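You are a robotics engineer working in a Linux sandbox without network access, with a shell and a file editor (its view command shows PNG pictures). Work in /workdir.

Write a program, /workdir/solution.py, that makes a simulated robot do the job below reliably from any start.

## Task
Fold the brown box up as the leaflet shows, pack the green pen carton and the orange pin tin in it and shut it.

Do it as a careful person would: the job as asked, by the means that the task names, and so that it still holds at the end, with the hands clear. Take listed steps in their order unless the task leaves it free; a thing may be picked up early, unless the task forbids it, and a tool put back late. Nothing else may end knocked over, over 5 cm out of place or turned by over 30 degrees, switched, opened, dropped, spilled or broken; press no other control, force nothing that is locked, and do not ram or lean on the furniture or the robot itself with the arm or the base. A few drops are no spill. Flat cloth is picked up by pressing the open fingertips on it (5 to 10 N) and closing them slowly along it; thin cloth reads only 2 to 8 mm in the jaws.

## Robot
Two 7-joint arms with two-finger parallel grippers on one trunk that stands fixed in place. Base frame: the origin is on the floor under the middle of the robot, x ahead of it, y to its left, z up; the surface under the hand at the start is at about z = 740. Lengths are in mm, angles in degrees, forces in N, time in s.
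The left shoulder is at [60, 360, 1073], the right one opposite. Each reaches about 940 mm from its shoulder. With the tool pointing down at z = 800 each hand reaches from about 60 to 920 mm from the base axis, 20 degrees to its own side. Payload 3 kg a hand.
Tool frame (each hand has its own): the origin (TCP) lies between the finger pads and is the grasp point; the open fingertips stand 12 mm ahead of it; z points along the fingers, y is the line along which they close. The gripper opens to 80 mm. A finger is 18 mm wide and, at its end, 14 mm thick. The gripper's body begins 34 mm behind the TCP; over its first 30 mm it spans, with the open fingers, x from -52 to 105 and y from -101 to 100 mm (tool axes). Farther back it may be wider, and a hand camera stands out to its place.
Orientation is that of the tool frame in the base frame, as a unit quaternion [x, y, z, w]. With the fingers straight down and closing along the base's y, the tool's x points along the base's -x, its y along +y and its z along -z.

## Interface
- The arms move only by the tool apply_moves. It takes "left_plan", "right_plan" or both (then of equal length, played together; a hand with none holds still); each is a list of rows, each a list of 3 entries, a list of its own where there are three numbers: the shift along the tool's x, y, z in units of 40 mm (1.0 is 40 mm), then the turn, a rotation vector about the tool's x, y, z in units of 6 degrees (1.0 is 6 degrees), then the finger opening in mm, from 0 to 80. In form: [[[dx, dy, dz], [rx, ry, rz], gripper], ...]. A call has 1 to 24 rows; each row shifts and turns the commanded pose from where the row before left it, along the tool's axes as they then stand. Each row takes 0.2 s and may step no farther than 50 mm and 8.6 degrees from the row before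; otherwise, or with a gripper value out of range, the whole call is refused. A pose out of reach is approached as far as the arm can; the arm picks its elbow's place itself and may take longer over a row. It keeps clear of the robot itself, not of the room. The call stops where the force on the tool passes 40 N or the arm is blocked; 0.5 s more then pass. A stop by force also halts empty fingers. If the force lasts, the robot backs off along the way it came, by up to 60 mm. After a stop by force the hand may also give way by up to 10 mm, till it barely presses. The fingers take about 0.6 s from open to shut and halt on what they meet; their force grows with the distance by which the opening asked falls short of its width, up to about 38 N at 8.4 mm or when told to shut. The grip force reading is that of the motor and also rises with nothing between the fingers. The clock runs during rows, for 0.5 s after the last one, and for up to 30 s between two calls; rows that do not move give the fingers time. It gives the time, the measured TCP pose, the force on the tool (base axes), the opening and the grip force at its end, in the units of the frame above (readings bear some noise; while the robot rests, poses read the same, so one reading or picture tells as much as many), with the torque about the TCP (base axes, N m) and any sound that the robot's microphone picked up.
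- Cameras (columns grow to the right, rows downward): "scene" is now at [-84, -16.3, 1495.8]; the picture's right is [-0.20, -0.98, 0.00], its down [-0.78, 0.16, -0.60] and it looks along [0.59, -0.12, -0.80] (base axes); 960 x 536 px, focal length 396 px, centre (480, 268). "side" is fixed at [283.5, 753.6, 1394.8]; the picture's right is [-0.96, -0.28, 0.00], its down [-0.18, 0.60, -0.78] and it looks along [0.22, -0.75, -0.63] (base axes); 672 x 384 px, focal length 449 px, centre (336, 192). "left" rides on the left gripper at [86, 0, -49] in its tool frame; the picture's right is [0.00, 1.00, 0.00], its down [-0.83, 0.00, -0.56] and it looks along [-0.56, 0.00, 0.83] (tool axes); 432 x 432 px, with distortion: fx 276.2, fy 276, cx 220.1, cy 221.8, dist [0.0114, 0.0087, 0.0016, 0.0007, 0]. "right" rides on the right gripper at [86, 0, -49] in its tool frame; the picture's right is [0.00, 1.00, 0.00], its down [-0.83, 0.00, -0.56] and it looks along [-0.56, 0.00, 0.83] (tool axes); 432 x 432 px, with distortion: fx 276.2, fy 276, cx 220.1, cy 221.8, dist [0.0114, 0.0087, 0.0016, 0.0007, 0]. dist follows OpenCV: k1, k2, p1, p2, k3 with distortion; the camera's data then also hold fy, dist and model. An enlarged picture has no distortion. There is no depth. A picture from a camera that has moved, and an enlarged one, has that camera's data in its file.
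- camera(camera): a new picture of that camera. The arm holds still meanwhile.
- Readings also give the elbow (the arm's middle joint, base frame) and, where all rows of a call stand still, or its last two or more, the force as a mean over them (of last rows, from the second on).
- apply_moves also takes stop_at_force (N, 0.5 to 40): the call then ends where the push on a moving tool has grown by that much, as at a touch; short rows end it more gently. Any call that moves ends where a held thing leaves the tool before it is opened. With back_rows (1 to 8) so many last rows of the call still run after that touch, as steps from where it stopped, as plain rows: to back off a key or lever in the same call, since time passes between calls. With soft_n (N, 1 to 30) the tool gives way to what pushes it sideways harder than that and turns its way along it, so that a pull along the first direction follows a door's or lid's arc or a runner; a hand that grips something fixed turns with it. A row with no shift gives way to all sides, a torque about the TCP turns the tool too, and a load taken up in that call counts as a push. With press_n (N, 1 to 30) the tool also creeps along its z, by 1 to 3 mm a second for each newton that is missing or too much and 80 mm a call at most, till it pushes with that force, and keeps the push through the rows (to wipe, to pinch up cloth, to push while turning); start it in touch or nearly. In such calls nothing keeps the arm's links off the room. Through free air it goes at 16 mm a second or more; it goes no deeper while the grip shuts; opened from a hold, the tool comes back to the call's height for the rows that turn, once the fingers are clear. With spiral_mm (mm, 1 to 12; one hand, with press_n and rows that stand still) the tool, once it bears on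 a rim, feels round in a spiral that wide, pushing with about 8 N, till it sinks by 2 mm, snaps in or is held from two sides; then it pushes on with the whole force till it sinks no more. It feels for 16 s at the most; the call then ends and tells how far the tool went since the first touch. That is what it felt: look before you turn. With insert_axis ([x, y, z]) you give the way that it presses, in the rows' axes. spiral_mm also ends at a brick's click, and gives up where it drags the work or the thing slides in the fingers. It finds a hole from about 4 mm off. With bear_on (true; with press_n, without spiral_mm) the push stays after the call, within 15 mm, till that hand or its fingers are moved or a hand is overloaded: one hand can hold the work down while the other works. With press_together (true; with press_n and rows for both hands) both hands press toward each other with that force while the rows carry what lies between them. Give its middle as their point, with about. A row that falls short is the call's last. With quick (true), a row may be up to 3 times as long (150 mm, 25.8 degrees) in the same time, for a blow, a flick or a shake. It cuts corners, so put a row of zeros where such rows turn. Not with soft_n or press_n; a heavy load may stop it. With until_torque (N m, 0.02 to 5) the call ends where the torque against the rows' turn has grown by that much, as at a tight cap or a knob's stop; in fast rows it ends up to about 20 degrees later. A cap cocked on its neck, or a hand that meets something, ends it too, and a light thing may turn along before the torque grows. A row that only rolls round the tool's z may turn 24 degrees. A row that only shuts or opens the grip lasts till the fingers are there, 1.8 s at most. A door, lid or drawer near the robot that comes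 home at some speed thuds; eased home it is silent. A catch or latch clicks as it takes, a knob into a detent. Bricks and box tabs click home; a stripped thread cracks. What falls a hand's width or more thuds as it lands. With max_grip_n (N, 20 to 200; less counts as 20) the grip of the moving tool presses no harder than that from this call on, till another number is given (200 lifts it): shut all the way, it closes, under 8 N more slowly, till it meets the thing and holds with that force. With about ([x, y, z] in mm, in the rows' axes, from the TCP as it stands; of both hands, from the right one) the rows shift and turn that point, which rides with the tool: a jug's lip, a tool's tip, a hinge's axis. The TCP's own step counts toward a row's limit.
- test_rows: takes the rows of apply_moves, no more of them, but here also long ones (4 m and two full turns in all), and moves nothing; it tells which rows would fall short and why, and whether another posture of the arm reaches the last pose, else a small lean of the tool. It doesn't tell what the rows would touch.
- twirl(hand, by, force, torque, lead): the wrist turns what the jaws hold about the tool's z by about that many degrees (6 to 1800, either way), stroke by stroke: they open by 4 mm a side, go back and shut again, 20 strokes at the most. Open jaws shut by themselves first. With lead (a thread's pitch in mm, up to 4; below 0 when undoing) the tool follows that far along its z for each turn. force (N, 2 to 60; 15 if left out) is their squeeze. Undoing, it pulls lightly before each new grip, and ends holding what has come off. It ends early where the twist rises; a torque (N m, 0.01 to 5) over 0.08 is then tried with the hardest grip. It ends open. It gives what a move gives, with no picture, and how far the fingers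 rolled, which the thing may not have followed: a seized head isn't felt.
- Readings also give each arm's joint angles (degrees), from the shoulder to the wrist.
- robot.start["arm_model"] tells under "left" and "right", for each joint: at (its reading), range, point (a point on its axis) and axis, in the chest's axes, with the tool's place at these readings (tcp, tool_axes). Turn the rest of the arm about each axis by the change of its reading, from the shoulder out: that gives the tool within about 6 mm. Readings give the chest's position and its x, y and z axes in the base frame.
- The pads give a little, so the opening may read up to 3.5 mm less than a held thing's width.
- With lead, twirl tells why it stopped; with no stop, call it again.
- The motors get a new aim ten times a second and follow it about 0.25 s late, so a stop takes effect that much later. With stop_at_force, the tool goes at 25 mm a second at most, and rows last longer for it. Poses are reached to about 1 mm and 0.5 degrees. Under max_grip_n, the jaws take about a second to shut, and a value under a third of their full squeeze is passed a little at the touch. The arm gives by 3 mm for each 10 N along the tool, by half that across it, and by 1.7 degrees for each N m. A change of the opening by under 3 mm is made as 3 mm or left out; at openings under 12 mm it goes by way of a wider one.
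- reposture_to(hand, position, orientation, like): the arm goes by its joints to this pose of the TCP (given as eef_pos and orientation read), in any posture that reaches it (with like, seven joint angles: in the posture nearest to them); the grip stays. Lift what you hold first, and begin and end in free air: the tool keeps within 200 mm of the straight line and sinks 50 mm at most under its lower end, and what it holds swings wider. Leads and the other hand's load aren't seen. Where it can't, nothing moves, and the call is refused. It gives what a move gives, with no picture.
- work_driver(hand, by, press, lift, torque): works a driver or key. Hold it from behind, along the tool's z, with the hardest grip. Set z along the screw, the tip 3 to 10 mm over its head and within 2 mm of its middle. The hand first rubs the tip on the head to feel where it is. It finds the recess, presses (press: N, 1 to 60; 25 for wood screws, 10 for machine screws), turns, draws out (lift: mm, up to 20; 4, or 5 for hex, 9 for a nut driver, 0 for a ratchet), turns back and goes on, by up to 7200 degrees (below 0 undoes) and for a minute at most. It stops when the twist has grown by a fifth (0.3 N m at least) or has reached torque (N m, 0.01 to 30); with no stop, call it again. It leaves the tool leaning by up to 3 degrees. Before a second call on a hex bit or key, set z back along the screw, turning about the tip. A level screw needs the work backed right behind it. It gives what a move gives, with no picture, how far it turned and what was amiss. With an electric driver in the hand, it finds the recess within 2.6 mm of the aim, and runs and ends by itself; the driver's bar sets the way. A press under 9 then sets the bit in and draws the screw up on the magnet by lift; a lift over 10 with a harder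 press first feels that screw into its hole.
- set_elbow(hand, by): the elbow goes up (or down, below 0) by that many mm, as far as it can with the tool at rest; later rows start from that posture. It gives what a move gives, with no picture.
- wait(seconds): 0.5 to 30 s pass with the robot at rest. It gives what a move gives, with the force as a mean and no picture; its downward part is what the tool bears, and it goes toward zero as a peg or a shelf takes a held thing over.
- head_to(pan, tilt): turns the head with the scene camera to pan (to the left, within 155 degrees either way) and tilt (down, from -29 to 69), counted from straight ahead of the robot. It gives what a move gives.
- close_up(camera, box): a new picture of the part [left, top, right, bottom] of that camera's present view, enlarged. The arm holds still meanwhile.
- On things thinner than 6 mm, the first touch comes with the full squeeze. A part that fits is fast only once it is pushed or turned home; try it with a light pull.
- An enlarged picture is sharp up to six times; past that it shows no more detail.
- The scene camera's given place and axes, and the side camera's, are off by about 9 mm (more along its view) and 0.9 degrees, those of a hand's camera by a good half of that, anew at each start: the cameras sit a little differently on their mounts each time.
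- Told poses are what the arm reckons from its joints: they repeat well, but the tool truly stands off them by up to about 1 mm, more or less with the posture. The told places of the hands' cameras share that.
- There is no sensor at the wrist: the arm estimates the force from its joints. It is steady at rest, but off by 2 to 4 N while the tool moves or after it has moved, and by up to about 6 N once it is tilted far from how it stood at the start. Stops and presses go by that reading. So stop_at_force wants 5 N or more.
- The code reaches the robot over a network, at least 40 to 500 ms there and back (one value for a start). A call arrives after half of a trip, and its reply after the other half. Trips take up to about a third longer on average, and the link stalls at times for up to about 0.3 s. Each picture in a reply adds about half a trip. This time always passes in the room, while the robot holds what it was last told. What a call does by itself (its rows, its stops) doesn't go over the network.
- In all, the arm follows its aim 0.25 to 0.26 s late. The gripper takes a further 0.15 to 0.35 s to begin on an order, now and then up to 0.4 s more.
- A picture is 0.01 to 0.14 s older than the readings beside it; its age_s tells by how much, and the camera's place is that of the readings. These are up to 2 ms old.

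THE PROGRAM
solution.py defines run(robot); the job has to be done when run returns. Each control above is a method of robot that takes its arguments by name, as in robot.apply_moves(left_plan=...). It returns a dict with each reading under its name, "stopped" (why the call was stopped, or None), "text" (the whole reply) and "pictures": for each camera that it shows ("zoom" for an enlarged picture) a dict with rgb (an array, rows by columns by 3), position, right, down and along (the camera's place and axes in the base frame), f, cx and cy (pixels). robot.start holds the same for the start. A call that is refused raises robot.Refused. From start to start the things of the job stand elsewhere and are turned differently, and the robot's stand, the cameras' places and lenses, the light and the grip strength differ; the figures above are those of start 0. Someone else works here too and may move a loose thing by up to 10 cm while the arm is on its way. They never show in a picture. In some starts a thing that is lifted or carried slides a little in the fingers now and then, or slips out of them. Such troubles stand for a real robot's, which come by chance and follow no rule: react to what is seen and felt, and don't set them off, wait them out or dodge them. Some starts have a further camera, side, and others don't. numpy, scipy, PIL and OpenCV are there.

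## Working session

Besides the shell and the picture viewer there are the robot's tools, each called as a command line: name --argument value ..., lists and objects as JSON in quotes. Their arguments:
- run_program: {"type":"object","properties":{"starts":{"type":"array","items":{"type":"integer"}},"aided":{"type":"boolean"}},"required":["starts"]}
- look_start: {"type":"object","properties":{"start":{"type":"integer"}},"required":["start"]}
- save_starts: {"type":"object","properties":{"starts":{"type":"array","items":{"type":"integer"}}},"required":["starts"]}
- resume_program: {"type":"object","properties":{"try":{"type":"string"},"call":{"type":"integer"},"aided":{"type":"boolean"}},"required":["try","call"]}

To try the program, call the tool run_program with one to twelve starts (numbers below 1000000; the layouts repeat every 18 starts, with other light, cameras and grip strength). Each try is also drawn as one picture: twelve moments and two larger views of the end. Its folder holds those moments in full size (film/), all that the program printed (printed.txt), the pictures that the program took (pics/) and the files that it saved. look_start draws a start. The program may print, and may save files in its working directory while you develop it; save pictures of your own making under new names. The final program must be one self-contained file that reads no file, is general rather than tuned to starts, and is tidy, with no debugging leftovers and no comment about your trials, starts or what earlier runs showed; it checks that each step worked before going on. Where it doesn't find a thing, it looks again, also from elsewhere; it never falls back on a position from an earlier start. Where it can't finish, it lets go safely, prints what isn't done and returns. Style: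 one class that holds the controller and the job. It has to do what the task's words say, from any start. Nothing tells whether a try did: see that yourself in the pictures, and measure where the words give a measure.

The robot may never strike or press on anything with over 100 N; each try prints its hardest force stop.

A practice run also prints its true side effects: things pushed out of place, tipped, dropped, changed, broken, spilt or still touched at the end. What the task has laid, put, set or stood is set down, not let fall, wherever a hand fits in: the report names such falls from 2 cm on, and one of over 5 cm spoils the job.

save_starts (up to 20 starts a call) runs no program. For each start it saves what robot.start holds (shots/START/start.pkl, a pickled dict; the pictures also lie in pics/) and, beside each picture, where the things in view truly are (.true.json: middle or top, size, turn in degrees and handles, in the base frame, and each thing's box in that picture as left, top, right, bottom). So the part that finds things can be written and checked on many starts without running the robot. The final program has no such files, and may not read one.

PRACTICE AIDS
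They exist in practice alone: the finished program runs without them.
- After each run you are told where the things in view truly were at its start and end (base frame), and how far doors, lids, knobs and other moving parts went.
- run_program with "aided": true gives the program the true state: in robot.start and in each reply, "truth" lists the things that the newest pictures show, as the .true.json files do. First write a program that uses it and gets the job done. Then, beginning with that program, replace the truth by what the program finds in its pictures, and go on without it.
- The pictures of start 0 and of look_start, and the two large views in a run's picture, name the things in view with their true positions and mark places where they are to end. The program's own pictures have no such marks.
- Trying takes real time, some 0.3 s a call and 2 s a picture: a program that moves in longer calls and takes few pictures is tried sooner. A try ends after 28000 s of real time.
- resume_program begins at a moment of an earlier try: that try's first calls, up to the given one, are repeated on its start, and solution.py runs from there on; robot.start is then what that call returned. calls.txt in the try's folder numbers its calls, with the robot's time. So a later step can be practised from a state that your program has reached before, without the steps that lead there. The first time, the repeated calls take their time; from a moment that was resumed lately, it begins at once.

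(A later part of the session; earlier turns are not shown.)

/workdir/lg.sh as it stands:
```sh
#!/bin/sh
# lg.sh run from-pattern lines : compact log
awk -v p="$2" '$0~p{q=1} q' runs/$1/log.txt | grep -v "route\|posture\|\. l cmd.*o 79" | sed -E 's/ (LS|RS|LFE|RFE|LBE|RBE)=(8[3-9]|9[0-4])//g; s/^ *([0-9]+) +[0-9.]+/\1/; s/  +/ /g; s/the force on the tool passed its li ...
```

```bash
cd /workdir; grep -h "leant" runs/08[12]_*/log.txt | cut -c1-200 | head; ./lg.sh 082_start413 "^ 33[4-9] " 14 150; ./lg.sh 082_start457 "^ 28[3-9] " 12 150;  ./lg.sh 082_start452 "^ 31[0-9] " 10 230; echo; ./lg.sh 082_start5010 "^ 47[0-9] " 12 150 | cut -c1-140; echo; ./lg.sh 082_start5012 "^ 34[0-9] " 26 150
```

```text
334 . l cmd [-153.8 232. -2. ] off [ 0.9 -0.2 2.4] a0.2 F [-3. 1. 9.] o 0.0 g31
336 . l cmd [-140.9 232. 0.3] off [-2.9 1.2 -0.1] a0.5 F [-12. 4. 7.] o 0.0 g30
337 ~ [542. 76. -5. 0.]
337 . l cmd [-137.2 232. 0.3] off [-3.3 1.1 -0. ] a0.4 F [-16. 7. 7.] o 0.0 g30
338 ~ [541. 74. -6. 0.]
338 . l cmd [-134.2 232. 0.3] off [-3.8 1.6 0.1] a0.5 F [-17. 7. 7.] o 0.0 g31
338 = (array([-134.2, 232. , 0.3]), np.float64(3.848500857132791))
339 ~ LLW=43 
339 . l cmd [-119.5 232. 35.6] off [-2.1 1.6 -1. ] a0.3 F [-13. 4. 5.] o 0.0 g30
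340 STOP row 3 (right hand): LIMIT at 40 N (t [[-1.0, 1.0, 1.0], [-2.0, 0.0, -2.0]]
341 ~ LLW=18 [534. 75. -7. 0.]
344 match left True est [534.8 77.8 -6.9] FW=91 WT=90 IW=90 LF=62 LLW=20 | err [0.8 2.6 0.2]
344 > fold left left lid wing 165 8 0
347 ~ LLW=161 
285 . l cmd [-140.9 232. 0.2] off [-3.4 0.8 -0. ] a0.7 F [-13. 6. 4.] o 0.0 g17
286 ~ [543. -24. -1. 0.]
286 . l cmd [-138.1 232. 0.2] off [-4.1 0.9 -0. ] a0.8 F [-14. 7. 3.] o 0.0 g16
287 . l cmd [-136.2 232. 0.2] off [-4.2 1. -0.1] a0.8 F [-15. 5. 4.] o 0.0 g16
287 = (array([-136.2, 232. , 0.2]), np.float64(4.218133349174991))
288 ~ LLW=44 [542. -26. -3. 0.]
288 . l cmd [-121.6 232. 35.2] off [-2.6 1.5 -0.3] a0.5 F [-11. 4. 2.] o 0.0 g17
289 STOP row 3 (right hand): LIMIT at 40 N (t [[-1.0, 0.0, -1.0], [-2.0, 0.0, 2.0]]
290 ~ LLW=19 [537. -24. -2. 0.]
293 match left True est [537.8 -22.6 -2.3] FW=90 WT=90 IW=90 LF=63 LLW=16 | err [0.4 1.7 0.2] 
293 > fold left left lid wing 165 8 0
296 ~ LLW=159 
310 . r cmd [ 0. 156. -2.3] off [ 0.5 -0.5 6.2] a0.4 F [-8. -2. 18.] o 69.8 g0
311 elbow right [ 97. -39. 1119.] [ 65. -38. 1017.] tip [0.1 0.2 0. ] F [-4. -2. 16.]
315 match left True est [549.3 -39.5 11.8] FW=92 WT=90 IW=90 LF=63 | err [0.5 0.7 0.1] IW=93 WT=86
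315 > lift left left lid wing 0 0.0
315 > push_edge left [-134.3 232. 0. ] [-1. 0. 0.] 5.3 0.0
316 ! left hand out of reach, approached as far as the arm can: row 1 (row 1: the arm would meet the other arm; short by 16.0 mm and 0.0 degrees)
316 joints [-84, 36, 99, 145, -47, 53, -28] [104, 98, -82, 100, 113, 86, -100] [-14. 284. 189.] [ 1. 155. 4.]
316 interrupted: the left hand falls short
316 interrupted: the left hand falls short
316 > withdraw

470 spot right ton [739.2 -79.9 30.6] 0.5992508834574755 true [738.0, -79.0, 749.0] -150.0
472 spot right ton [739. -79.7 30.3] 0.3316385409369649 true [738.0, -79.0, 749.0] -150.0
472 > pick right green pen carton
474 . r cmd [ 113.5 -133.2 8. ] off [ 1.1 -0.2 3.4] a0.4 F [-0. -0. 8.] o 58.1 g0
476 holds True 1111111110000000001436566687979798789798789999940000000 [74] [ 2. -1. 14.]
476 > lower right green pen carton [np.float64(595.1351821084265), np.float64(-4.500357453781167), np.float64(18.067972396234325)] 13
477 STOP row 3 (right hand): the held thing left the tool; the commanded pose [[-2.0, 2.0, -0.0], [0.0, 0.0, 1.0]]
482 match right True est [589.9 11.1 18. ] FW=90 WT=90 IW=90 BW=26 LF=65 LLW=98 RLW=97 | err [ 0.7 -0.3 -0.1] WT=84 IW=95
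484 spot right ton [740.7 -80.1 30.3] 0.2472775226982263 true [740.0, -79.0, 749.0] -150.0
484 => False est [589.9 11.1 18. ] FW=90 WT=90 IW=90 BW=26 LF=65 LLW=98 RLW=97 | err [ 0.7 -0.3 -0.1] WT=84 IW=95
484 ==== 11 packing the green pen carton
487 match right True est [590.1 11.7 18.1] FW=90 WT=90 IW=90 BW=26 LF=65 LLW=98 RLW=97 | err [ 0.9 0.3 -0.1] WT=84 IW=95

340 ~ WT=86 
340 => True est [ 491.5 -136.5 4.4] FW=91 WT=90 IW=90 BW=26 LF=65 LLW=99 RLW=97 | err [ 0.5 -0.3 0.1] IW=94 WT=86 L=4 RLW=94
340 ==== 11 packing the green pen carton
343 spot right ton [ 808.9 -277.5 0.6] 0.1887076229646548 true [807.0, -276.0, 749.0] 1.0
343 > draw_near green pen carton
346 drawn [ 764.1 -282.5 0.6]
349 match right True est [ 493.3 -135.5 4.4] FW=90 WT=90 IW=90 BW=27 LF=65 LLW=98 RLW=96 | err [2.3 0.7 0. ] WT=86 IW=94 BW=23 LLW=95
351 spot right ton [ 764.5 -282.5 0.8] 0.15171316101574558 true [762.0, -281.0, 749.0] 1.0
351 > pick right green pen carton
355 holds True 0000000000000002367676786998865899999998000000000000000 [58] [-18. 1. 12.]
355 > lower right green pen carton [np.float64(494.60313294943654), np.float64(-152.49265529422036), np.float64(4.35753268808317)] 13
358 holds True 0000000000000000047676786998875899999998000000000000000 [58] [-18. -0. 12.]
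359 STOP row 16 (right hand): the force on the tool changed by as much as was [[2.0, -1.0, -0.0], [2.0, -0.0, -3.0]]
359 > lower right green pen carton [ 744.5 -282.8 0.8] 7.0
361 ~ [ 553. -224. 10. 0.]
362 . r cmd [ 239.3 -165.9 7. ] off [1. 0.3 5.8] a0.1 F [ 3. -2. 3.] o 40.9 g24 j [-39. 76. 62. 86. -72. 64. 38.]
363 . r cmd [ 239.3 -165.9 7. ] off [1. 0.5 5.9] a0.3 F [ 1. 1. -2.] o 51.6 g0 j [-39. 76. 62. 86. -72. 64. 39.]
364 . r cmd [ 240.3 -165.4 90. ] off [-1. -0.9 -3.6] a0.1 F [ 1. -0. -1.] o 51.6 g0 j [-42. 70. 67. 89. -68. 69. 38.]
367 match right False est [ 537.4 -118. 8.5] FW=90 WT=90 IW=90 BW=26 LF=65 LLW=98 RLW=97 | err [-15.8 105.6 -1.8] WT=86 IW=94 LLW=95 L=4
370 match scene True est [ 556.2 -223.5 10.9] FW=91 WT=90 IW=90 BW=27 LF=66 LLW=98 RLW=97 | err [3.1 0.3 0.5] WT=86 IW=94
374 match right True est [ 555.3 -222.8 10.2] FW=90 WT=90 IW=90 BW=28 LF=66 LLW=98 RLW=96 | err [ 2.1 0.8 -0.1] WT=86 IW=94 LLW=95
376 spot right ton [ 766.7 -282.6 0.8] 0.20965484473846577 true [765.0, -282.0, 749.0] 1.0
376 => False est [ 555.3 -222.8 10.2] FW=90 WT=90 IW=90 BW=28 LF=66 LLW=98 RLW=96 | err [ 2.1 0.8 -0.1] WT=86 IW=94 L=4
376 ==== 11 packing the green pen carton
379 match right True est [ 555.3 -222.7 10.2] FW=90 WT=90 IW=90 BW=27 LF=66 LLW=98 RLW=96 | err [ 2.1 0.9 -0.1] WT=86 IW=94 LLW=95
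381 spot right ton [ 766.9 -282.6 0.7] 0.13103872539776268 true [765.0, -282.0, 749.0] 1.0
```

```bash
cd /workdir && ls && wc -l src/*.py && cat b.sh && cat src/a_model.py
```

```text
__pycache__
b.sh
dev
ed.py
lg.sh
loc.py
m0.png
m1.png
m2.png
mk.sh
mont.py
pics
runs
shots
sim.py
sm.sh
solution.py
src
start0
t1.py
t2.py
t3.py
t4.py
t5.py
t6.py
t7.py
t8.py
t_arms.py
t_arms2.py
t_arms3.py
t_aside.py
t_c1.py
t_c2.py
t_cal.py
t_cal2.py
t_cal3.py
t_col.py
t_f3.py
t_f4.py
t_fw.py
t_geo.py
t_guard.py
t_kin.py
t_lid.py
t_like.py
t_list.py
t_loc.py
t_m.py
t_match.py
t_ov.py
t_plan.py
t_post.py
t_rect.py
t_roll.py
t_roll2.py
t_s1.py
t_seat.py
t_show.py
t_sides.py
t_tin.py
t_tmp.py
t_top.py
t_v2.py
t_vis.py
v1.py
vw.py
  331 src/a_model.py
  176 src/b_move.py
  251 src/c_see.py
  226 src/d_room.py
  433 src/e_fold.py
 1417 total
#!/bin/sh
# b.sh [dev files]: builds solution.py
cat src/a_model.py src/b_move.py src/c_see.py src/d_room.py src/e_fold.py "$@" > solution.py
python -m py_compile solution.py
"""Folds the brown box as its leaflet shows, packs the pen carton and the pin tin, and shuts it.

Lengths are in mm, angles in degrees. Work on the box is described in the box's own frame: the origin
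is on the table under the middle of its floor, y runs from the front wall to the lid and z is up.
A "place" is x, y and yaw on the table. A hand's position is that of the middle between its fingertips.
"""
import re
from contextlib import suppress
from itertools import product
from types import SimpleNamespace

import cv2
import numpy as np
from scipy.ndimage import distance_transform_edt, map_coordinates
from scipy.optimize import least_squares
from scipy.spatial.transform import Rotation

EX, EY, EZ = np.eye(3)
TABLE = 740.0


# ---------------------------------------------------------------- geometry

def rot(axis, angle):
    """The rotation by an angle about an axis; a longer axis turns that many times as far."""
    return cv2.Rodrigues(np.radians(angle) * np.asarray(axis, float))[0]


def pose(position, turn=np.eye(3)):
    result = np.eye(4)
    result[:3, :3], result[:3, 3] = turn, position
    return result


def frame(place, height=0.0):
    """The pose, in the base frame, of what lies at a place on the table."""
    return pose([place[0], place[1], TABLE + height], rot(EZ, place[2]))


def carried(transform, points):
    return np.asarray(points, float) @ transform[:3, :3].T + transform[:3, 3]


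def spread(places, points):
    """The x and y of points, given in a thing's own frame, for each of the thing's places."""
    places, points = np.asarray(places, float)[..., None, :], np.asarray(points, float)
    cos, sin = np.cos(np.radians(places[..., 2])), np.sin(np.radians(places[..., 2]))
    return np.stack([places[..., 0] + cos * points[:, 0] - sin * points[:, 1],
                     places[..., 1] + sin * points[:, 0] + cos * points[:, 1]], -1)


def shifted(a, b):
    """How far a place is from another, with a degree counting as 2 mm."""
    return np.linalg.norm((np.asarray(a) - b) * (1, 1, 2), axis=-1)


def apart(a, b):
    """The distance and the angle between two poses."""
    return (np.linalg.norm(a[:3, 3] - b[:3, 3]),
            np.degrees(Rotation.from_matrix(a[:3, :3].T @ b[:3, :3]).magnitude()))


def between(a, b, share):
    turn = Rotation.from_matrix(a[:3, :3].T @ b[:3, :3]).as_rotvec()
    return pose(a[:3, 3] + share * (b[:3, 3] - a[:3, 3]),
                a[:3, :3] @ Rotation.from_rotvec(share * turn).as_matrix())


def row(a, b, opening):
    """The row of apply_moves that leads from one pose of the tool to another."""
    shift = np.linalg.inv(a) @ b
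    turn = Rotation.from_matrix(shift[:3, :3]).as_rotvec(degrees=True)
    return [(shift[:3, 3] / 40).tolist(), (turn / 6).tolist(), float(opening)]


def ray(angle):
    """The direction that rises by this angle from y toward z."""
    return rot(EX, angle) @ EY


# ---------------------------------------------------------------- the robot

HANDS = ("left", "right")
OTHER = {"left": "right", "right": "left"}
OUTWARD = {"left": 1, "right": -1}
SHOULDER = {hand: np.array([60.0, 360.0 * OUTWARD[hand]]) for hand in HANDS}
REACH = (320, 765)          # from shoulder to wrist, seen from above
FARTHEST = 790              # the same with the arm nearly stretched
SHOULDER_ROOM = 245         # from a wrist to the other arm's shoulder
ELBOW_OUT = np.array([[-126, 40, 121, 160, -44, 53, 32], [-35, 49, 49, 80, -38, 68, 19]])
ELBOW_OUT_AT = (350, 720)   # how far straight ahead of the shoulder these two postures hold the tool
TIP = 12.3                  # from the TCP to the fingertips
PALM = 46.3                 # from the gripper's body to the fingertips
THICK, WIDE = 14.5, 17.5    # a fingertip, along and across the line of closing
FINGER = np.array([(x, y, z) for x in (-10, 10) for y, z in ((-1, 13), (16, 13), (-1, -26), (32, -26))], float)
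ALONG = np.diag([-1.0, 1.0, -1.0])                                       # fingers close along y
ACROSS = {hand: rot(EZ, -90 * OUTWARD[hand]) @ ALONG for hand in HANDS}  # along x, camera outward
LEANING = rot(EX, -30) @ ALONG                                           # the left hand at the lid
PARKED = {hand: pose([400, 540 * OUTWARD[hand], 1060], rot(EZ, -45 * OUTWARD[hand]) @ ALONG)
          for hand in HANDS}


def handy(hand, yaw):
    """Of a yaw and its opposite, the one that suits this hand's wrist."""
    return OUTWARD[hand] * (45 - (45 - OUTWARD[hand] * yaw) % 180)


def hand_hull(position, turn, opening):
    """The outermost points of the fingertips, the gripper's body and its camera."""
    points = [(x, y * (opening / 2 + THICK), 0) for x, y in product((-9, 9), (-1, 1))]
    points += [(x, y, -46) for x, y in product((-30, 30), (-101, 101))] + [(-52, 0, -56), (105, 0, -60)]
    return carried(pose(position, turn), points)


# ---------------------------------------------------------------- the box and the goods

def band(half, y0, y1, half_at_end=None):
    """The corners of a strip that is centred on x = 0 and runs from y0 to y1."""
    end = half_at_end or half
    return [(-half, y0), (half, y0), (end, y1), (-end, y1)]


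def panel(parent, hinge, axis, outline):
    """A piece of card that folds up about an axis; points along its rim are kept for finding it."""
    corners = np.array([(x, y, 0.0) for x, y in outline])
    hinge, axis = np.array([*hinge, 0.0]), np.array(axis, float)
    out, rim = np.cross(EZ, axis), []
    for a, b in zip(corners, np.roll(corners, -1, 0)):
        length = np.linalg.norm(b - a)
        along, count = (b - a) / length, max(1, int(length / 6))
        normal = np.cross(along, EZ) * np.sign(np.cross(along, EZ) @ (a - corners.mean(0)))
        rim += [(a + (b - a) * (i + 0.5) / count, along, normal) for i in range(count)]
    return SimpleNamespace(parent=parent, hinge=hinge, axis=axis, out=out, rim=np.array(rim),
                           length=((corners - hinge) @ out).max(),
                           solid=np.vstack([corners - CARD / 2 * EZ, corners + CARD / 2 * EZ]))


CARD = 3.0
WALL = 55.1                 # from hinge to hinge
LID = 153.1
HALF_X, HALF_Y = 91.5, 81.5
WALL_TOP = np.array([0.0, -79.0, 58.3])
WALL_HOLD = {lean: (WALL_TOP + WIDE / 2 * ray(lean), rot(EX, lean) @ ACROSS["right"], 60) for lean in (30, 45)}
LID_HOLD = (np.array([0.0, 156.0, CARD + 2.1]), rot(EX, 14) @ ACROSS["right"], 70)
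FRONT_GRIP = (np.array([0.0, -78.5, 17.0]), ALONG, 3 * CARD)
SIDES = {"left": -1, "right": 1}
ENDS = {"front": -1, "back": 1}
PANELS = {
    "floor": panel(None, (0, 0), EX, band(HALF_X, -HALF_Y, HALF_Y)),
    "front wall": panel("floor", (0, -HALF_Y), -EX, band(93, -HALF_Y, -136.6)),
    "wall top": panel("front wall", (0, -136.6), -EX, band(89, -136.6, -143.4)),
    "inner wall": panel("wall top", (0, -143.4), -EX, band(89, -143.4, -196.3, 86.3)),
    "back wall": panel("floor", (0, HALF_Y), EX, band(HALF_X, HALF_Y, 136.6)),
    "lid": panel("back wall", (0, 136.6), EX, band(87, 136.6, 289.7)),
    "lid flap": panel("lid", (0, 289.7), EX, band(82.3, 289.7, 335.5, 70.8)),
}
EAR = np.array([(94.5, 78.3), (144.8, 78.3), (144.8, 117.5), (135, 137.8), (94.5, 137.8)])
WING = np.array([(87, 141.5), (100, 145.3), (110.5, 154), (120, 166), (134.3, 193.5), (134.3, 263.4), (87, 282.5)])
for _side, _k in SIDES.items():
    PANELS[f"{_side} side"] = panel("floor", (_k * HALF_X, 0), -_k * EY, [
        (_k * HALF_X, -78.3), (_k * 146.7, -78.3), (_k * 146.7, 78.3), (_k * HALF_X, 78.3)])
    PANELS[f"{_side} lid wing"] = panel("lid", (_k * 87, 232), -_k * EY, WING * (_k, 1))
    for _end, _m in ENDS.items():
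        PANELS[f"{_side} {_end} ear"] = panel(f"{_side} side", (0, _m * 78.3), _m * EX, EAR * (_k, _m))
LOCKED_BY_TABS = ["front wall", "wall top", "inner wall", "left side", "right side", "left front ear",
                  "right front ear"]


def hangs_on(name, names):
    return name is not None and (name in names or hangs_on(PANELS[name].parent, names))


def panel_frames(place, angles):
    """For each panel, the transform from its place in the flat blank to the base frame."""
    frames = {"floor": frame(place, CARD / 2)}
    for name, angle in angles.items():
        part = PANELS[name]
        turn = rot(part.axis, angle)
        frames[name] = frames[part.parent] @ pose(part.hinge - turn @ part.hinge, turn)
    return frames


def bendings(name):
    """The angles that a panel may have once it was worked on, with those of the panels that bend along with it."""
    if name.endswith("side"):  # folding a side far over bends its ears outward
        ears = [name.replace("side", f"{end} ear") for end in ENDS]
        return [{name: angle, **dict.fromkeys(ears, bend * (angle > 60))}
                for angle, bend in product(range(0, 112, 3), (-10, -20, -30))]
    if name == "front wall":
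        return [{name: wall, "wall top": 0.25 * curl, "inner wall": 0.75 * curl}
                for wall, curl in product(range(0, 91, 3), range(0, 181, 6))]
    if name == "lid":
        return [{"back wall": wall, name: lid, "lid flap": 88 if wall + lid > 155 else 55}
                for wall, lid in product(range(0, 91, 5), range(0, 96, 5)) if lid < wall + 20]
    return [{name: angle} for angle in range(-42 if "ear" in name else 0, 91 if "wall" in name else 136, 3)]


def good(width, outline):
    """A flat thing to pack: its width in the fingers and its outline."""
    return SimpleNamespace(width=width, outline=np.array(outline, float),
                           solid=np.array([(x, y, z) for x, y in outline for z in (0, GOODS_HEIGHT)], float))


CARTON, TIN = "green pen carton", "orange pin tin"
GOODS_HEIGHT = 18.0
GOODS = {CARTON: good(42, list(product((-70, -35, 0, 35, 70), (-21, 21)))),
         TIN: good(54, [(rot(EZ, angle) @ EX)[:2] * 27 for angle in range(0, 360, 15)])}
GRASP_HEIGHT = 7.0


def station(outline, support, *stands):
    """The room that a step takes: the card's outline, what must rest on the table, the hands' farthest stands."""
    hull = np.vstack([hand_hull(position, turn, opening) for _, position, turn, opening in stands])
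    corners = np.array(outline, float)
    rim = np.vstack([np.linspace(a, b, 5)[:-1] for a, b in zip(corners, np.roll(corners, -1, 0))])
    return SimpleNamespace(points=np.vstack([np.c_[rim, np.zeros(len(rim))], hull]), outline=corners,
                           support=np.array(support),
                           wrists=[(hand, position - 220 * turn[:, 2]) for hand, position, turn, _ in stands])


FLAT = [(-88, -200), (88, -200), (147, -138), (147, 138), (135, 264), (71, 336),
        (-71, 336), (-135, 264), (-147, 138), (-147, -138)]
TRAY = [(-94, -84), (94, -84), (135, 190), (135, 264), (71, 336), (-71, 336), (-135, 264), (-135, 190)]
STATIONS = {
    **{(side, hand): station(FLAT, band(70, -110, 150), (OTHER[hand], (-60 * k, -95 * m, 3), ALONG, 80),
                             (hand, (135 * k, 0, 42), rot(EY, -12 * k) @ ACROSS[hand], 0),
                             *((hand, (170 * k, y * m, 0), ACROSS[hand], 0) for y in (0, 55)))
       for side, k in SIDES.items() for hand, m in OUTWARD.items()},
    "front": station(FLAT, band(70, -170, 200), ("left", (0, 148, 3), ALONG, 80), ("right", (0, -245, 3), ALONG, 44),
                     *(("right", (99 * k, -152, 17), ACROSS["right"], 70) for k in SIDES.values())),
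    "back ears": station(TRAY, band(80, -85, 85), ("right", *WALL_HOLD[30]), ("right", *FRONT_GRIP),
                         *(("left", (99 * k, 152, 17), ACROSS["left"], 70) for k in SIDES.values())),
    "lid flap": station(TRAY, band(70, -85, 200), ("right", *LID_HOLD), ("right", *FRONT_GRIP),
                        ("left", (0, 356, 0), ALONG, 0)),
    **{f"{side} lid wing": station(TRAY, band(70, -85, 200), ("right", *LID_HOLD), ("right", *FRONT_GRIP),
                                   ("left", (158 * k, 236, 0), ACROSS["left"], 0)) for side, k in SIDES.items()},
    "lid": station(TRAY, band(85, -82, 82), ("right", (0, -78, 28), ALONG, 40), ("right", *WALL_HOLD[45]),
                   ("left", (0, 380, 50), LEANING, 0), ("left", (0, 45, 60), ALONG, 80)),
}
ORDER = ["front", "back ears", "lid flap", "left lid wing", "right lid wing", "lid"]


# ---------------------------------------------------------------- pictures and the map of the table

def develop(camera, picture):
    """A picture without distortion, sorted by how its colours differ from the table's green.

    A pixel's vote is 1 for card, -1 for the table and a little below 0 for anything else.
    """
    lens = np.array([[picture["f"], 0, picture["cx"]], [0, picture.get("fy", picture["f"]), picture["cy"]], [0, 0, 1]])
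    rgb = picture["rgb"]
    if "dist" in picture:
        rgb = cv2.undistort(rgb, lens, np.asarray(picture["dist"], float))
    red, green, blue = np.log(cv2.GaussianBlur(rgb.astype(np.float32), (0, 0), 0.7) + 4).transpose(2, 0, 1)
    warm, cold, lit = red - green, blue - green, red > np.log(30)
    greenish = (warm < -0.06) & (warm > -0.33) & (cold < -0.03) & (green > np.log(70))
    warm -= np.median(np.append(warm[greenish], [-0.16] * 300))
    cold -= np.median(np.append(cold[greenish], [-0.14] * 300))
    tin = (warm > 0.58) & (cold < -0.38) & (red > np.log(55))
    card = (warm > 0.2) & (warm - cold > 0.3) & lit & ~tin
    table = (abs(warm) < 0.12) & (abs(cold) < 0.11) & lit
    carton = (warm < -0.22) & (cold < -0.05) & (green > np.log(35))
    axes = np.array([picture["right"], picture["down"], picture["along"]]).T
    return SimpleNamespace(camera=camera, lens=lens, pose=pose(picture["position"], axes), light=green,
                           brown=warm - cold / 2, card=card, table=table, masks={CARTON: carton, TIN: tin},
                           vote=np.where(card, 1, np.where(table, -1, -0.25)).astype(np.float32))


def sample(image, pixels):
    return map_coordinates(image, [pixels[..., 1], pixels[..., 0]], order=1, mode="nearest", output=float)


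def paint(canvas, points):
    """Fills the convex hull of these pixels."""
    cv2.fillConvexPoly(canvas, cv2.convexHull((np.clip(points, -3000, 3000) * 16).astype(np.int32)), 1, shift=4)
    return canvas


def card_edges(view, pixels, normals, reach):
    """How far out along each normal the card's edge lies, and where there is one within reach."""
    steps = np.arange(-reach - 3, reach + 3.1, 0.5)
    line = pixels[:, None] + steps[:, None] * normals[:, None]
    brown = sample(view.brown, line)
    plausible = (sample(view.card, line)[:, :-12] > 0.5) & (brown[:, :-12] - brown[:, 12:] > 0.17)
    fall = (brown[:, 4:-8] - brown[:, 8:-4]) * plausible * (1 - 0.3 * (steps[6:-6] / reach) ** 2)
    best = fall.argmax(1)
    window = np.take_along_axis(brown, best[:, None] + np.arange(13), 1)
    inner, outer = window[:, :2].mean(1, keepdims=True), window[:, -2:].mean(1, keepdims=True)
    share = np.clip((window - outer) / np.maximum(inner - outer, 0.05), 0, 1)
    return steps[best] + (share.sum(1) - 0.5) / 2, fall.max(1) > 0.07


CELL = 3.0
MAP_CORNER = np.array([120.0, -560.0])
MAP_POINTS = MAP_CORNER + CELL * np.stack(np.meshgrid(np.arange(310), np.arange(470)), -1)
PLACES = np.array(list(product(range(270, 721, 10), range(-240, 361, 10), range(-30, 31, 6))), float)
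NEARBY = np.array(list(product(range(-40, 41, 4), range(-40, 41, 4), np.arange(-6, 6.1, 1.5))))


def cells(points):
    return (np.asarray(points)[..., :2] - MAP_CORNER) / CELL


def empty_map():
    return np.zeros(MAP_POINTS.shape[:2], np.uint8)


def distance_to(mask):
    """For each cell of the map, the distance to the marked area; below zero within it."""
    mask = mask.astype(bool)
    return CELL * (distance_transform_edt(~mask) - distance_transform_edt(mask))


def least(distances, places, points):
    """For each place of a thing, the least value of a distance map at the thing's points."""
    return sample(distances, cells(spread(places, points))).min(-1)


def reach_margin(hand, wrists, farthest=REACH[1]):
    """How far a wrist, at each of these points, is within its arm's easy reach."""
    distance = np.linalg.norm(wrists - SHOULDER[hand], axis=-1)
    across = np.linalg.norm(wrists - SHOULDER[OTHER[hand]], axis=-1)
    return np.min([distance - REACH[0], farthest - distance, across - SHOULDER_ROOM], 0)


def arm_margin(hand, wrists, points):
    """How well the other arm's wrist, at these points, keeps clear of the bulge at the end of this forearm."""
    back = SHOULDER[hand] - wrists
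    length = np.linalg.norm(back, axis=-1, keepdims=True)
    inward = OUTWARD[hand] * back[..., ::-1] * (-1, 1)
    return np.linalg.norm(wrists + (111 * back + 0.2 * (length - 600) * inward) / length - points, axis=-1) - 106
```

```bash
cd /workdir && cat src/b_move.py
```

```text
class BoxJob:
    """The controller and the job.

    A move that is stopped raises InterruptedError, upon which the step is tried afresh from what is
    then seen. RuntimeError ends the job.
    """

    def __init__(self, robot):
        self.robot = robot
        self.now = robot.start
        self.aim = {hand: self.tcp(hand) for hand in HANDS}
        self.opening = dict.fromkeys(HANDS, 80.0)
        self.working = set()
        self.carrying = False
        self.clicks = 0
        self.mount = {camera: np.zeros(6) for camera in ("scene", *HANDS)}
        self.place = np.zeros(3)
        self.angle = {name: 0.0 for name in PANELS if name != "floor"}
        self.goods = {}
        self.clear = self.support = self.station = None
        self.dead_ends = []

    # ------------------------------------------------------------ moving

    def call(self, control, **arguments):
        reply = getattr(self.robot, control)(**arguments)
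        self.now = {**self.now, **reply}
        self.clicks += reply["text"].count("click")
        return reply

    def wait(self, seconds):
        self.call("wait", seconds=seconds)

    def tcp(self, hand):
        return pose(self.now[f"{hand}_eef_pos"], Rotation.from_quat(self.now[f"{hand}_orientation"]).as_matrix())

    def at(self, position, turn, place=None):
        """The TCP's pose that has the fingertips at a position in the box's frame, or in that of a place."""
        return frame(self.place if place is None else place) @ pose(position - TIP * turn[:, 2], turn)

    def in_box_frame(self, tcp):
        """The fingertips' position in the box's frame, and the hand's turn, for a pose of the TCP."""
        tool = np.linalg.inv(frame(self.place)) @ tcp
        return tool[:3, 3] + TIP * tool[:3, 2], tool[:3, :3]

    def tip(self, hand, measured=False):
        """Where in the box's frame the fingertips are told to be, or are, and how the hand is turned."""
        return self.in_box_frame(self.tcp(hand) if measured else self.aim[hand])

    def send(self, marks, feel):
        """Plays one row for each of these poses. Returns how many were done, and why no more."""
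        for first in range(0, len(next(iter(marks.values()))), 24):
            arguments = {"stop_at_force": feel} if feel else {}
            for hand, poses in marks.items():
                poses = [self.aim[hand], *poses[first:first + 24]]
                arguments[f"{hand}_plan"] = [row(a, b, self.opening[hand]) for a, b in zip(poses, poses[1:])]
                self.aim[hand] = poses[-1]
            reply = self.call("apply_moves", **arguments)
            if reply["stopped"]:
                self.aim = {hand: self.tcp(hand) for hand in HANDS}
                return first + int(re.search(r"row (\d+)|$", reply["stopped"])[1] or 1) - 1, reply["stopped"]
            for hand in marks:
                if f"{hand} hand out of reach" in reply["text"] and apart(self.aim[hand], self.tcp(hand))[0] > 8:
                    goal, self.aim[hand] = self.aim[hand], self.tcp(hand)
                    if goal[2, 3] < TABLE + 120:
                        self.dead_ends.append((self.station, self.place))
                        return first, f"the {hand} hand falls short"
        return 0, None

    def play(self, paths, step=30.0, turn=7.0, hold=0, feel=None, jolts=2):
        """Moves hands through their poses together; with feel (N), tells whether a touch ended it.

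        The move goes on after card has slid between the fingers, which is reported as a thing let go.
        A slow move also goes on after a jolt or two, as card that snaps over gives them.
        """
        jolts = jolts if step <= 8 else 0
        for _ in range(8):
            aims, marks = dict(self.aim), {hand: [self.aim[hand]] for hand in paths}
            for goals in zip(*paths.values()):
                legs = [(marks[hand][-1], goal) for hand, goal in zip(paths, goals)]
                count = int(np.ceil(max(1, np.max([np.divide(apart(*leg), (step, turn)) for leg in legs]) - 1e-6)))
                for hand, leg in zip(paths, legs):
                    marks[hand] += [between(*leg, (i + 1) / count) for i in range(count)]
            marks = {hand: poses[1:] + poses[-1:] * hold for hand, poses in marks.items()}
            done, stopped = self.send(marks, feel)
            if not stopped or (feel and "force" in stopped):
                return bool(stopped)
            if jolts and "force" in stopped:
                jolts, done = jolts - 1, max(0, done - 2)
            elif self.carrying or "held thing" not in stopped:
                break
            count = len(next(iter(marks.values())))
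            paths, hold = {hand: marks.get(hand, [aims[hand]] * count)[done:] for hand in HANDS}, 0
        raise InterruptedError(stopped)

    def move(self, hand, *poses, opening=None, **how):
        """Moves one hand through these poses; step and turn are its pace for each row."""
        if opening is not None:
            self.opening[hand] = opening
        return self.play({hand: poses or [self.aim[hand]]}, **how)

    def grip(self, hand, opening):
        opens = opening > self.opening[hand]
        self.move(hand, opening=opening, hold=4)
        if opens:
            self.aim[hand] = self.tcp(hand)

    def rise(self, hand, height=90.0):
        position, turn = self.tip(hand)
        if position[2] < height - 1:
            self.move(hand, self.at([*position[:2], height], turn), step=25)
        if apart(self.aim[hand], self.tcp(hand))[0] > 2.5:
            self.aim[hand] = self.tcp(hand)

    def hop(self, hand, position, turn, opening=None, over=85.0, place=None):
        """Up, across and down to a position. A hand that comes from its parking place sets its elbow out."""
        if hand not in self.working:
            above = self.at([*position[:2], max(position[2], 250)], turn, place)
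            self.move(hand, above, step=45, turn=8.5)
            self.set_elbow(hand, above)
            self.working.add(hand)
        self.rise(hand, over)
        self.move(hand, self.at([*position[:2], max(position[2], over)], turn, place), self.at(position, turn, place),
                  opening=opening, step=40, turn=8.5)

    def set_elbow(self, hand, goal):
        """Takes the posture with the elbow outward, which leaves the other arm the most room."""
        x, y = goal[:2, 3] - SHOULDER[hand]
        bearing = -OUTWARD[hand] * np.degrees(np.arctan2(y, x))
        yaw = -OUTWARD[hand] * np.degrees(np.arctan2(-goal[1, 0], -goal[0, 0]))
        joints = np.array([np.interp(np.hypot(x, y), ELBOW_OUT_AT, ends) for ends in ELBOW_OUT.T])
        joints[[0, 6]] += bearing, bearing - yaw
        with suppress(self.robot.Refused):
            self.call("reposture_to", hand=hand, position=goal[:3, 3].tolist(), like=joints.tolist(),
                      orientation=Rotation.from_matrix(goal[:3, :3]).as_quat().tolist())
        self.aim[hand] = self.tcp(hand)

    def park(self, *hands):
        hands = [hand for hand in hands if apart(self.aim[hand], PARKED[hand])[0] > 20]
        for hand in hands:
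            if self.now[f"{hand}_opening"] > self.opening[hand] + 2:
                self.grip(hand, min(80, self.now[f"{hand}_opening"] + 30))
            self.rise(hand, 200)
            self.working.discard(hand)
        if hands:
            self.play({hand: [PARKED[hand]] for hand in hands}, step=45, turn=8.5)

    def withdraw(self):
        """Lets go, and draws both hands back along their fingers and away."""
        for hand in sorted(self.working, reverse=True):
            with suppress(InterruptedError):
                self.grip(hand, min(80, max(self.opening[hand], self.now[f"{hand}_opening"] + 16)))
            with suppress(InterruptedError):
                self.move(hand, self.aim[hand] @ pose([0, 0, -35]), step=12)
                self.grip(hand, 80)
                self.move(hand, self.aim[hand] @ pose([0, 0, -25]), step=12)
        for hand in HANDS:
            with suppress(InterruptedError):
                self.park(hand)

    def touch(self, hand, height):
        """Lowers the fingertips onto what is expected at this height, and tells where they meet it."""
        position, turn = self.tip(hand)
        depths = (4, 2.8, 1.7, 0.7, -0.3, -1.3, -2.3)
        self.move(hand, *(self.at([*position[:2], height + depth], turn) for depth in depths), step=8)
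        level = self.tip(hand, measured=True)[0][2]
        if level > height + 5:
            raise InterruptedError("the fingers can't get down")
        return level

    def hold(self, hand, position, turn, opening=80, depth=6.5, over=85.0):
        """Holds the card down with the fingertips, by aiming this far below the touch."""
        self.hop(hand, position + 10 * EZ, turn, opening, over)
        self.move(hand, self.at([*position[:2], self.touch(hand, position[2]) - depth], turn), step=1.2)
```

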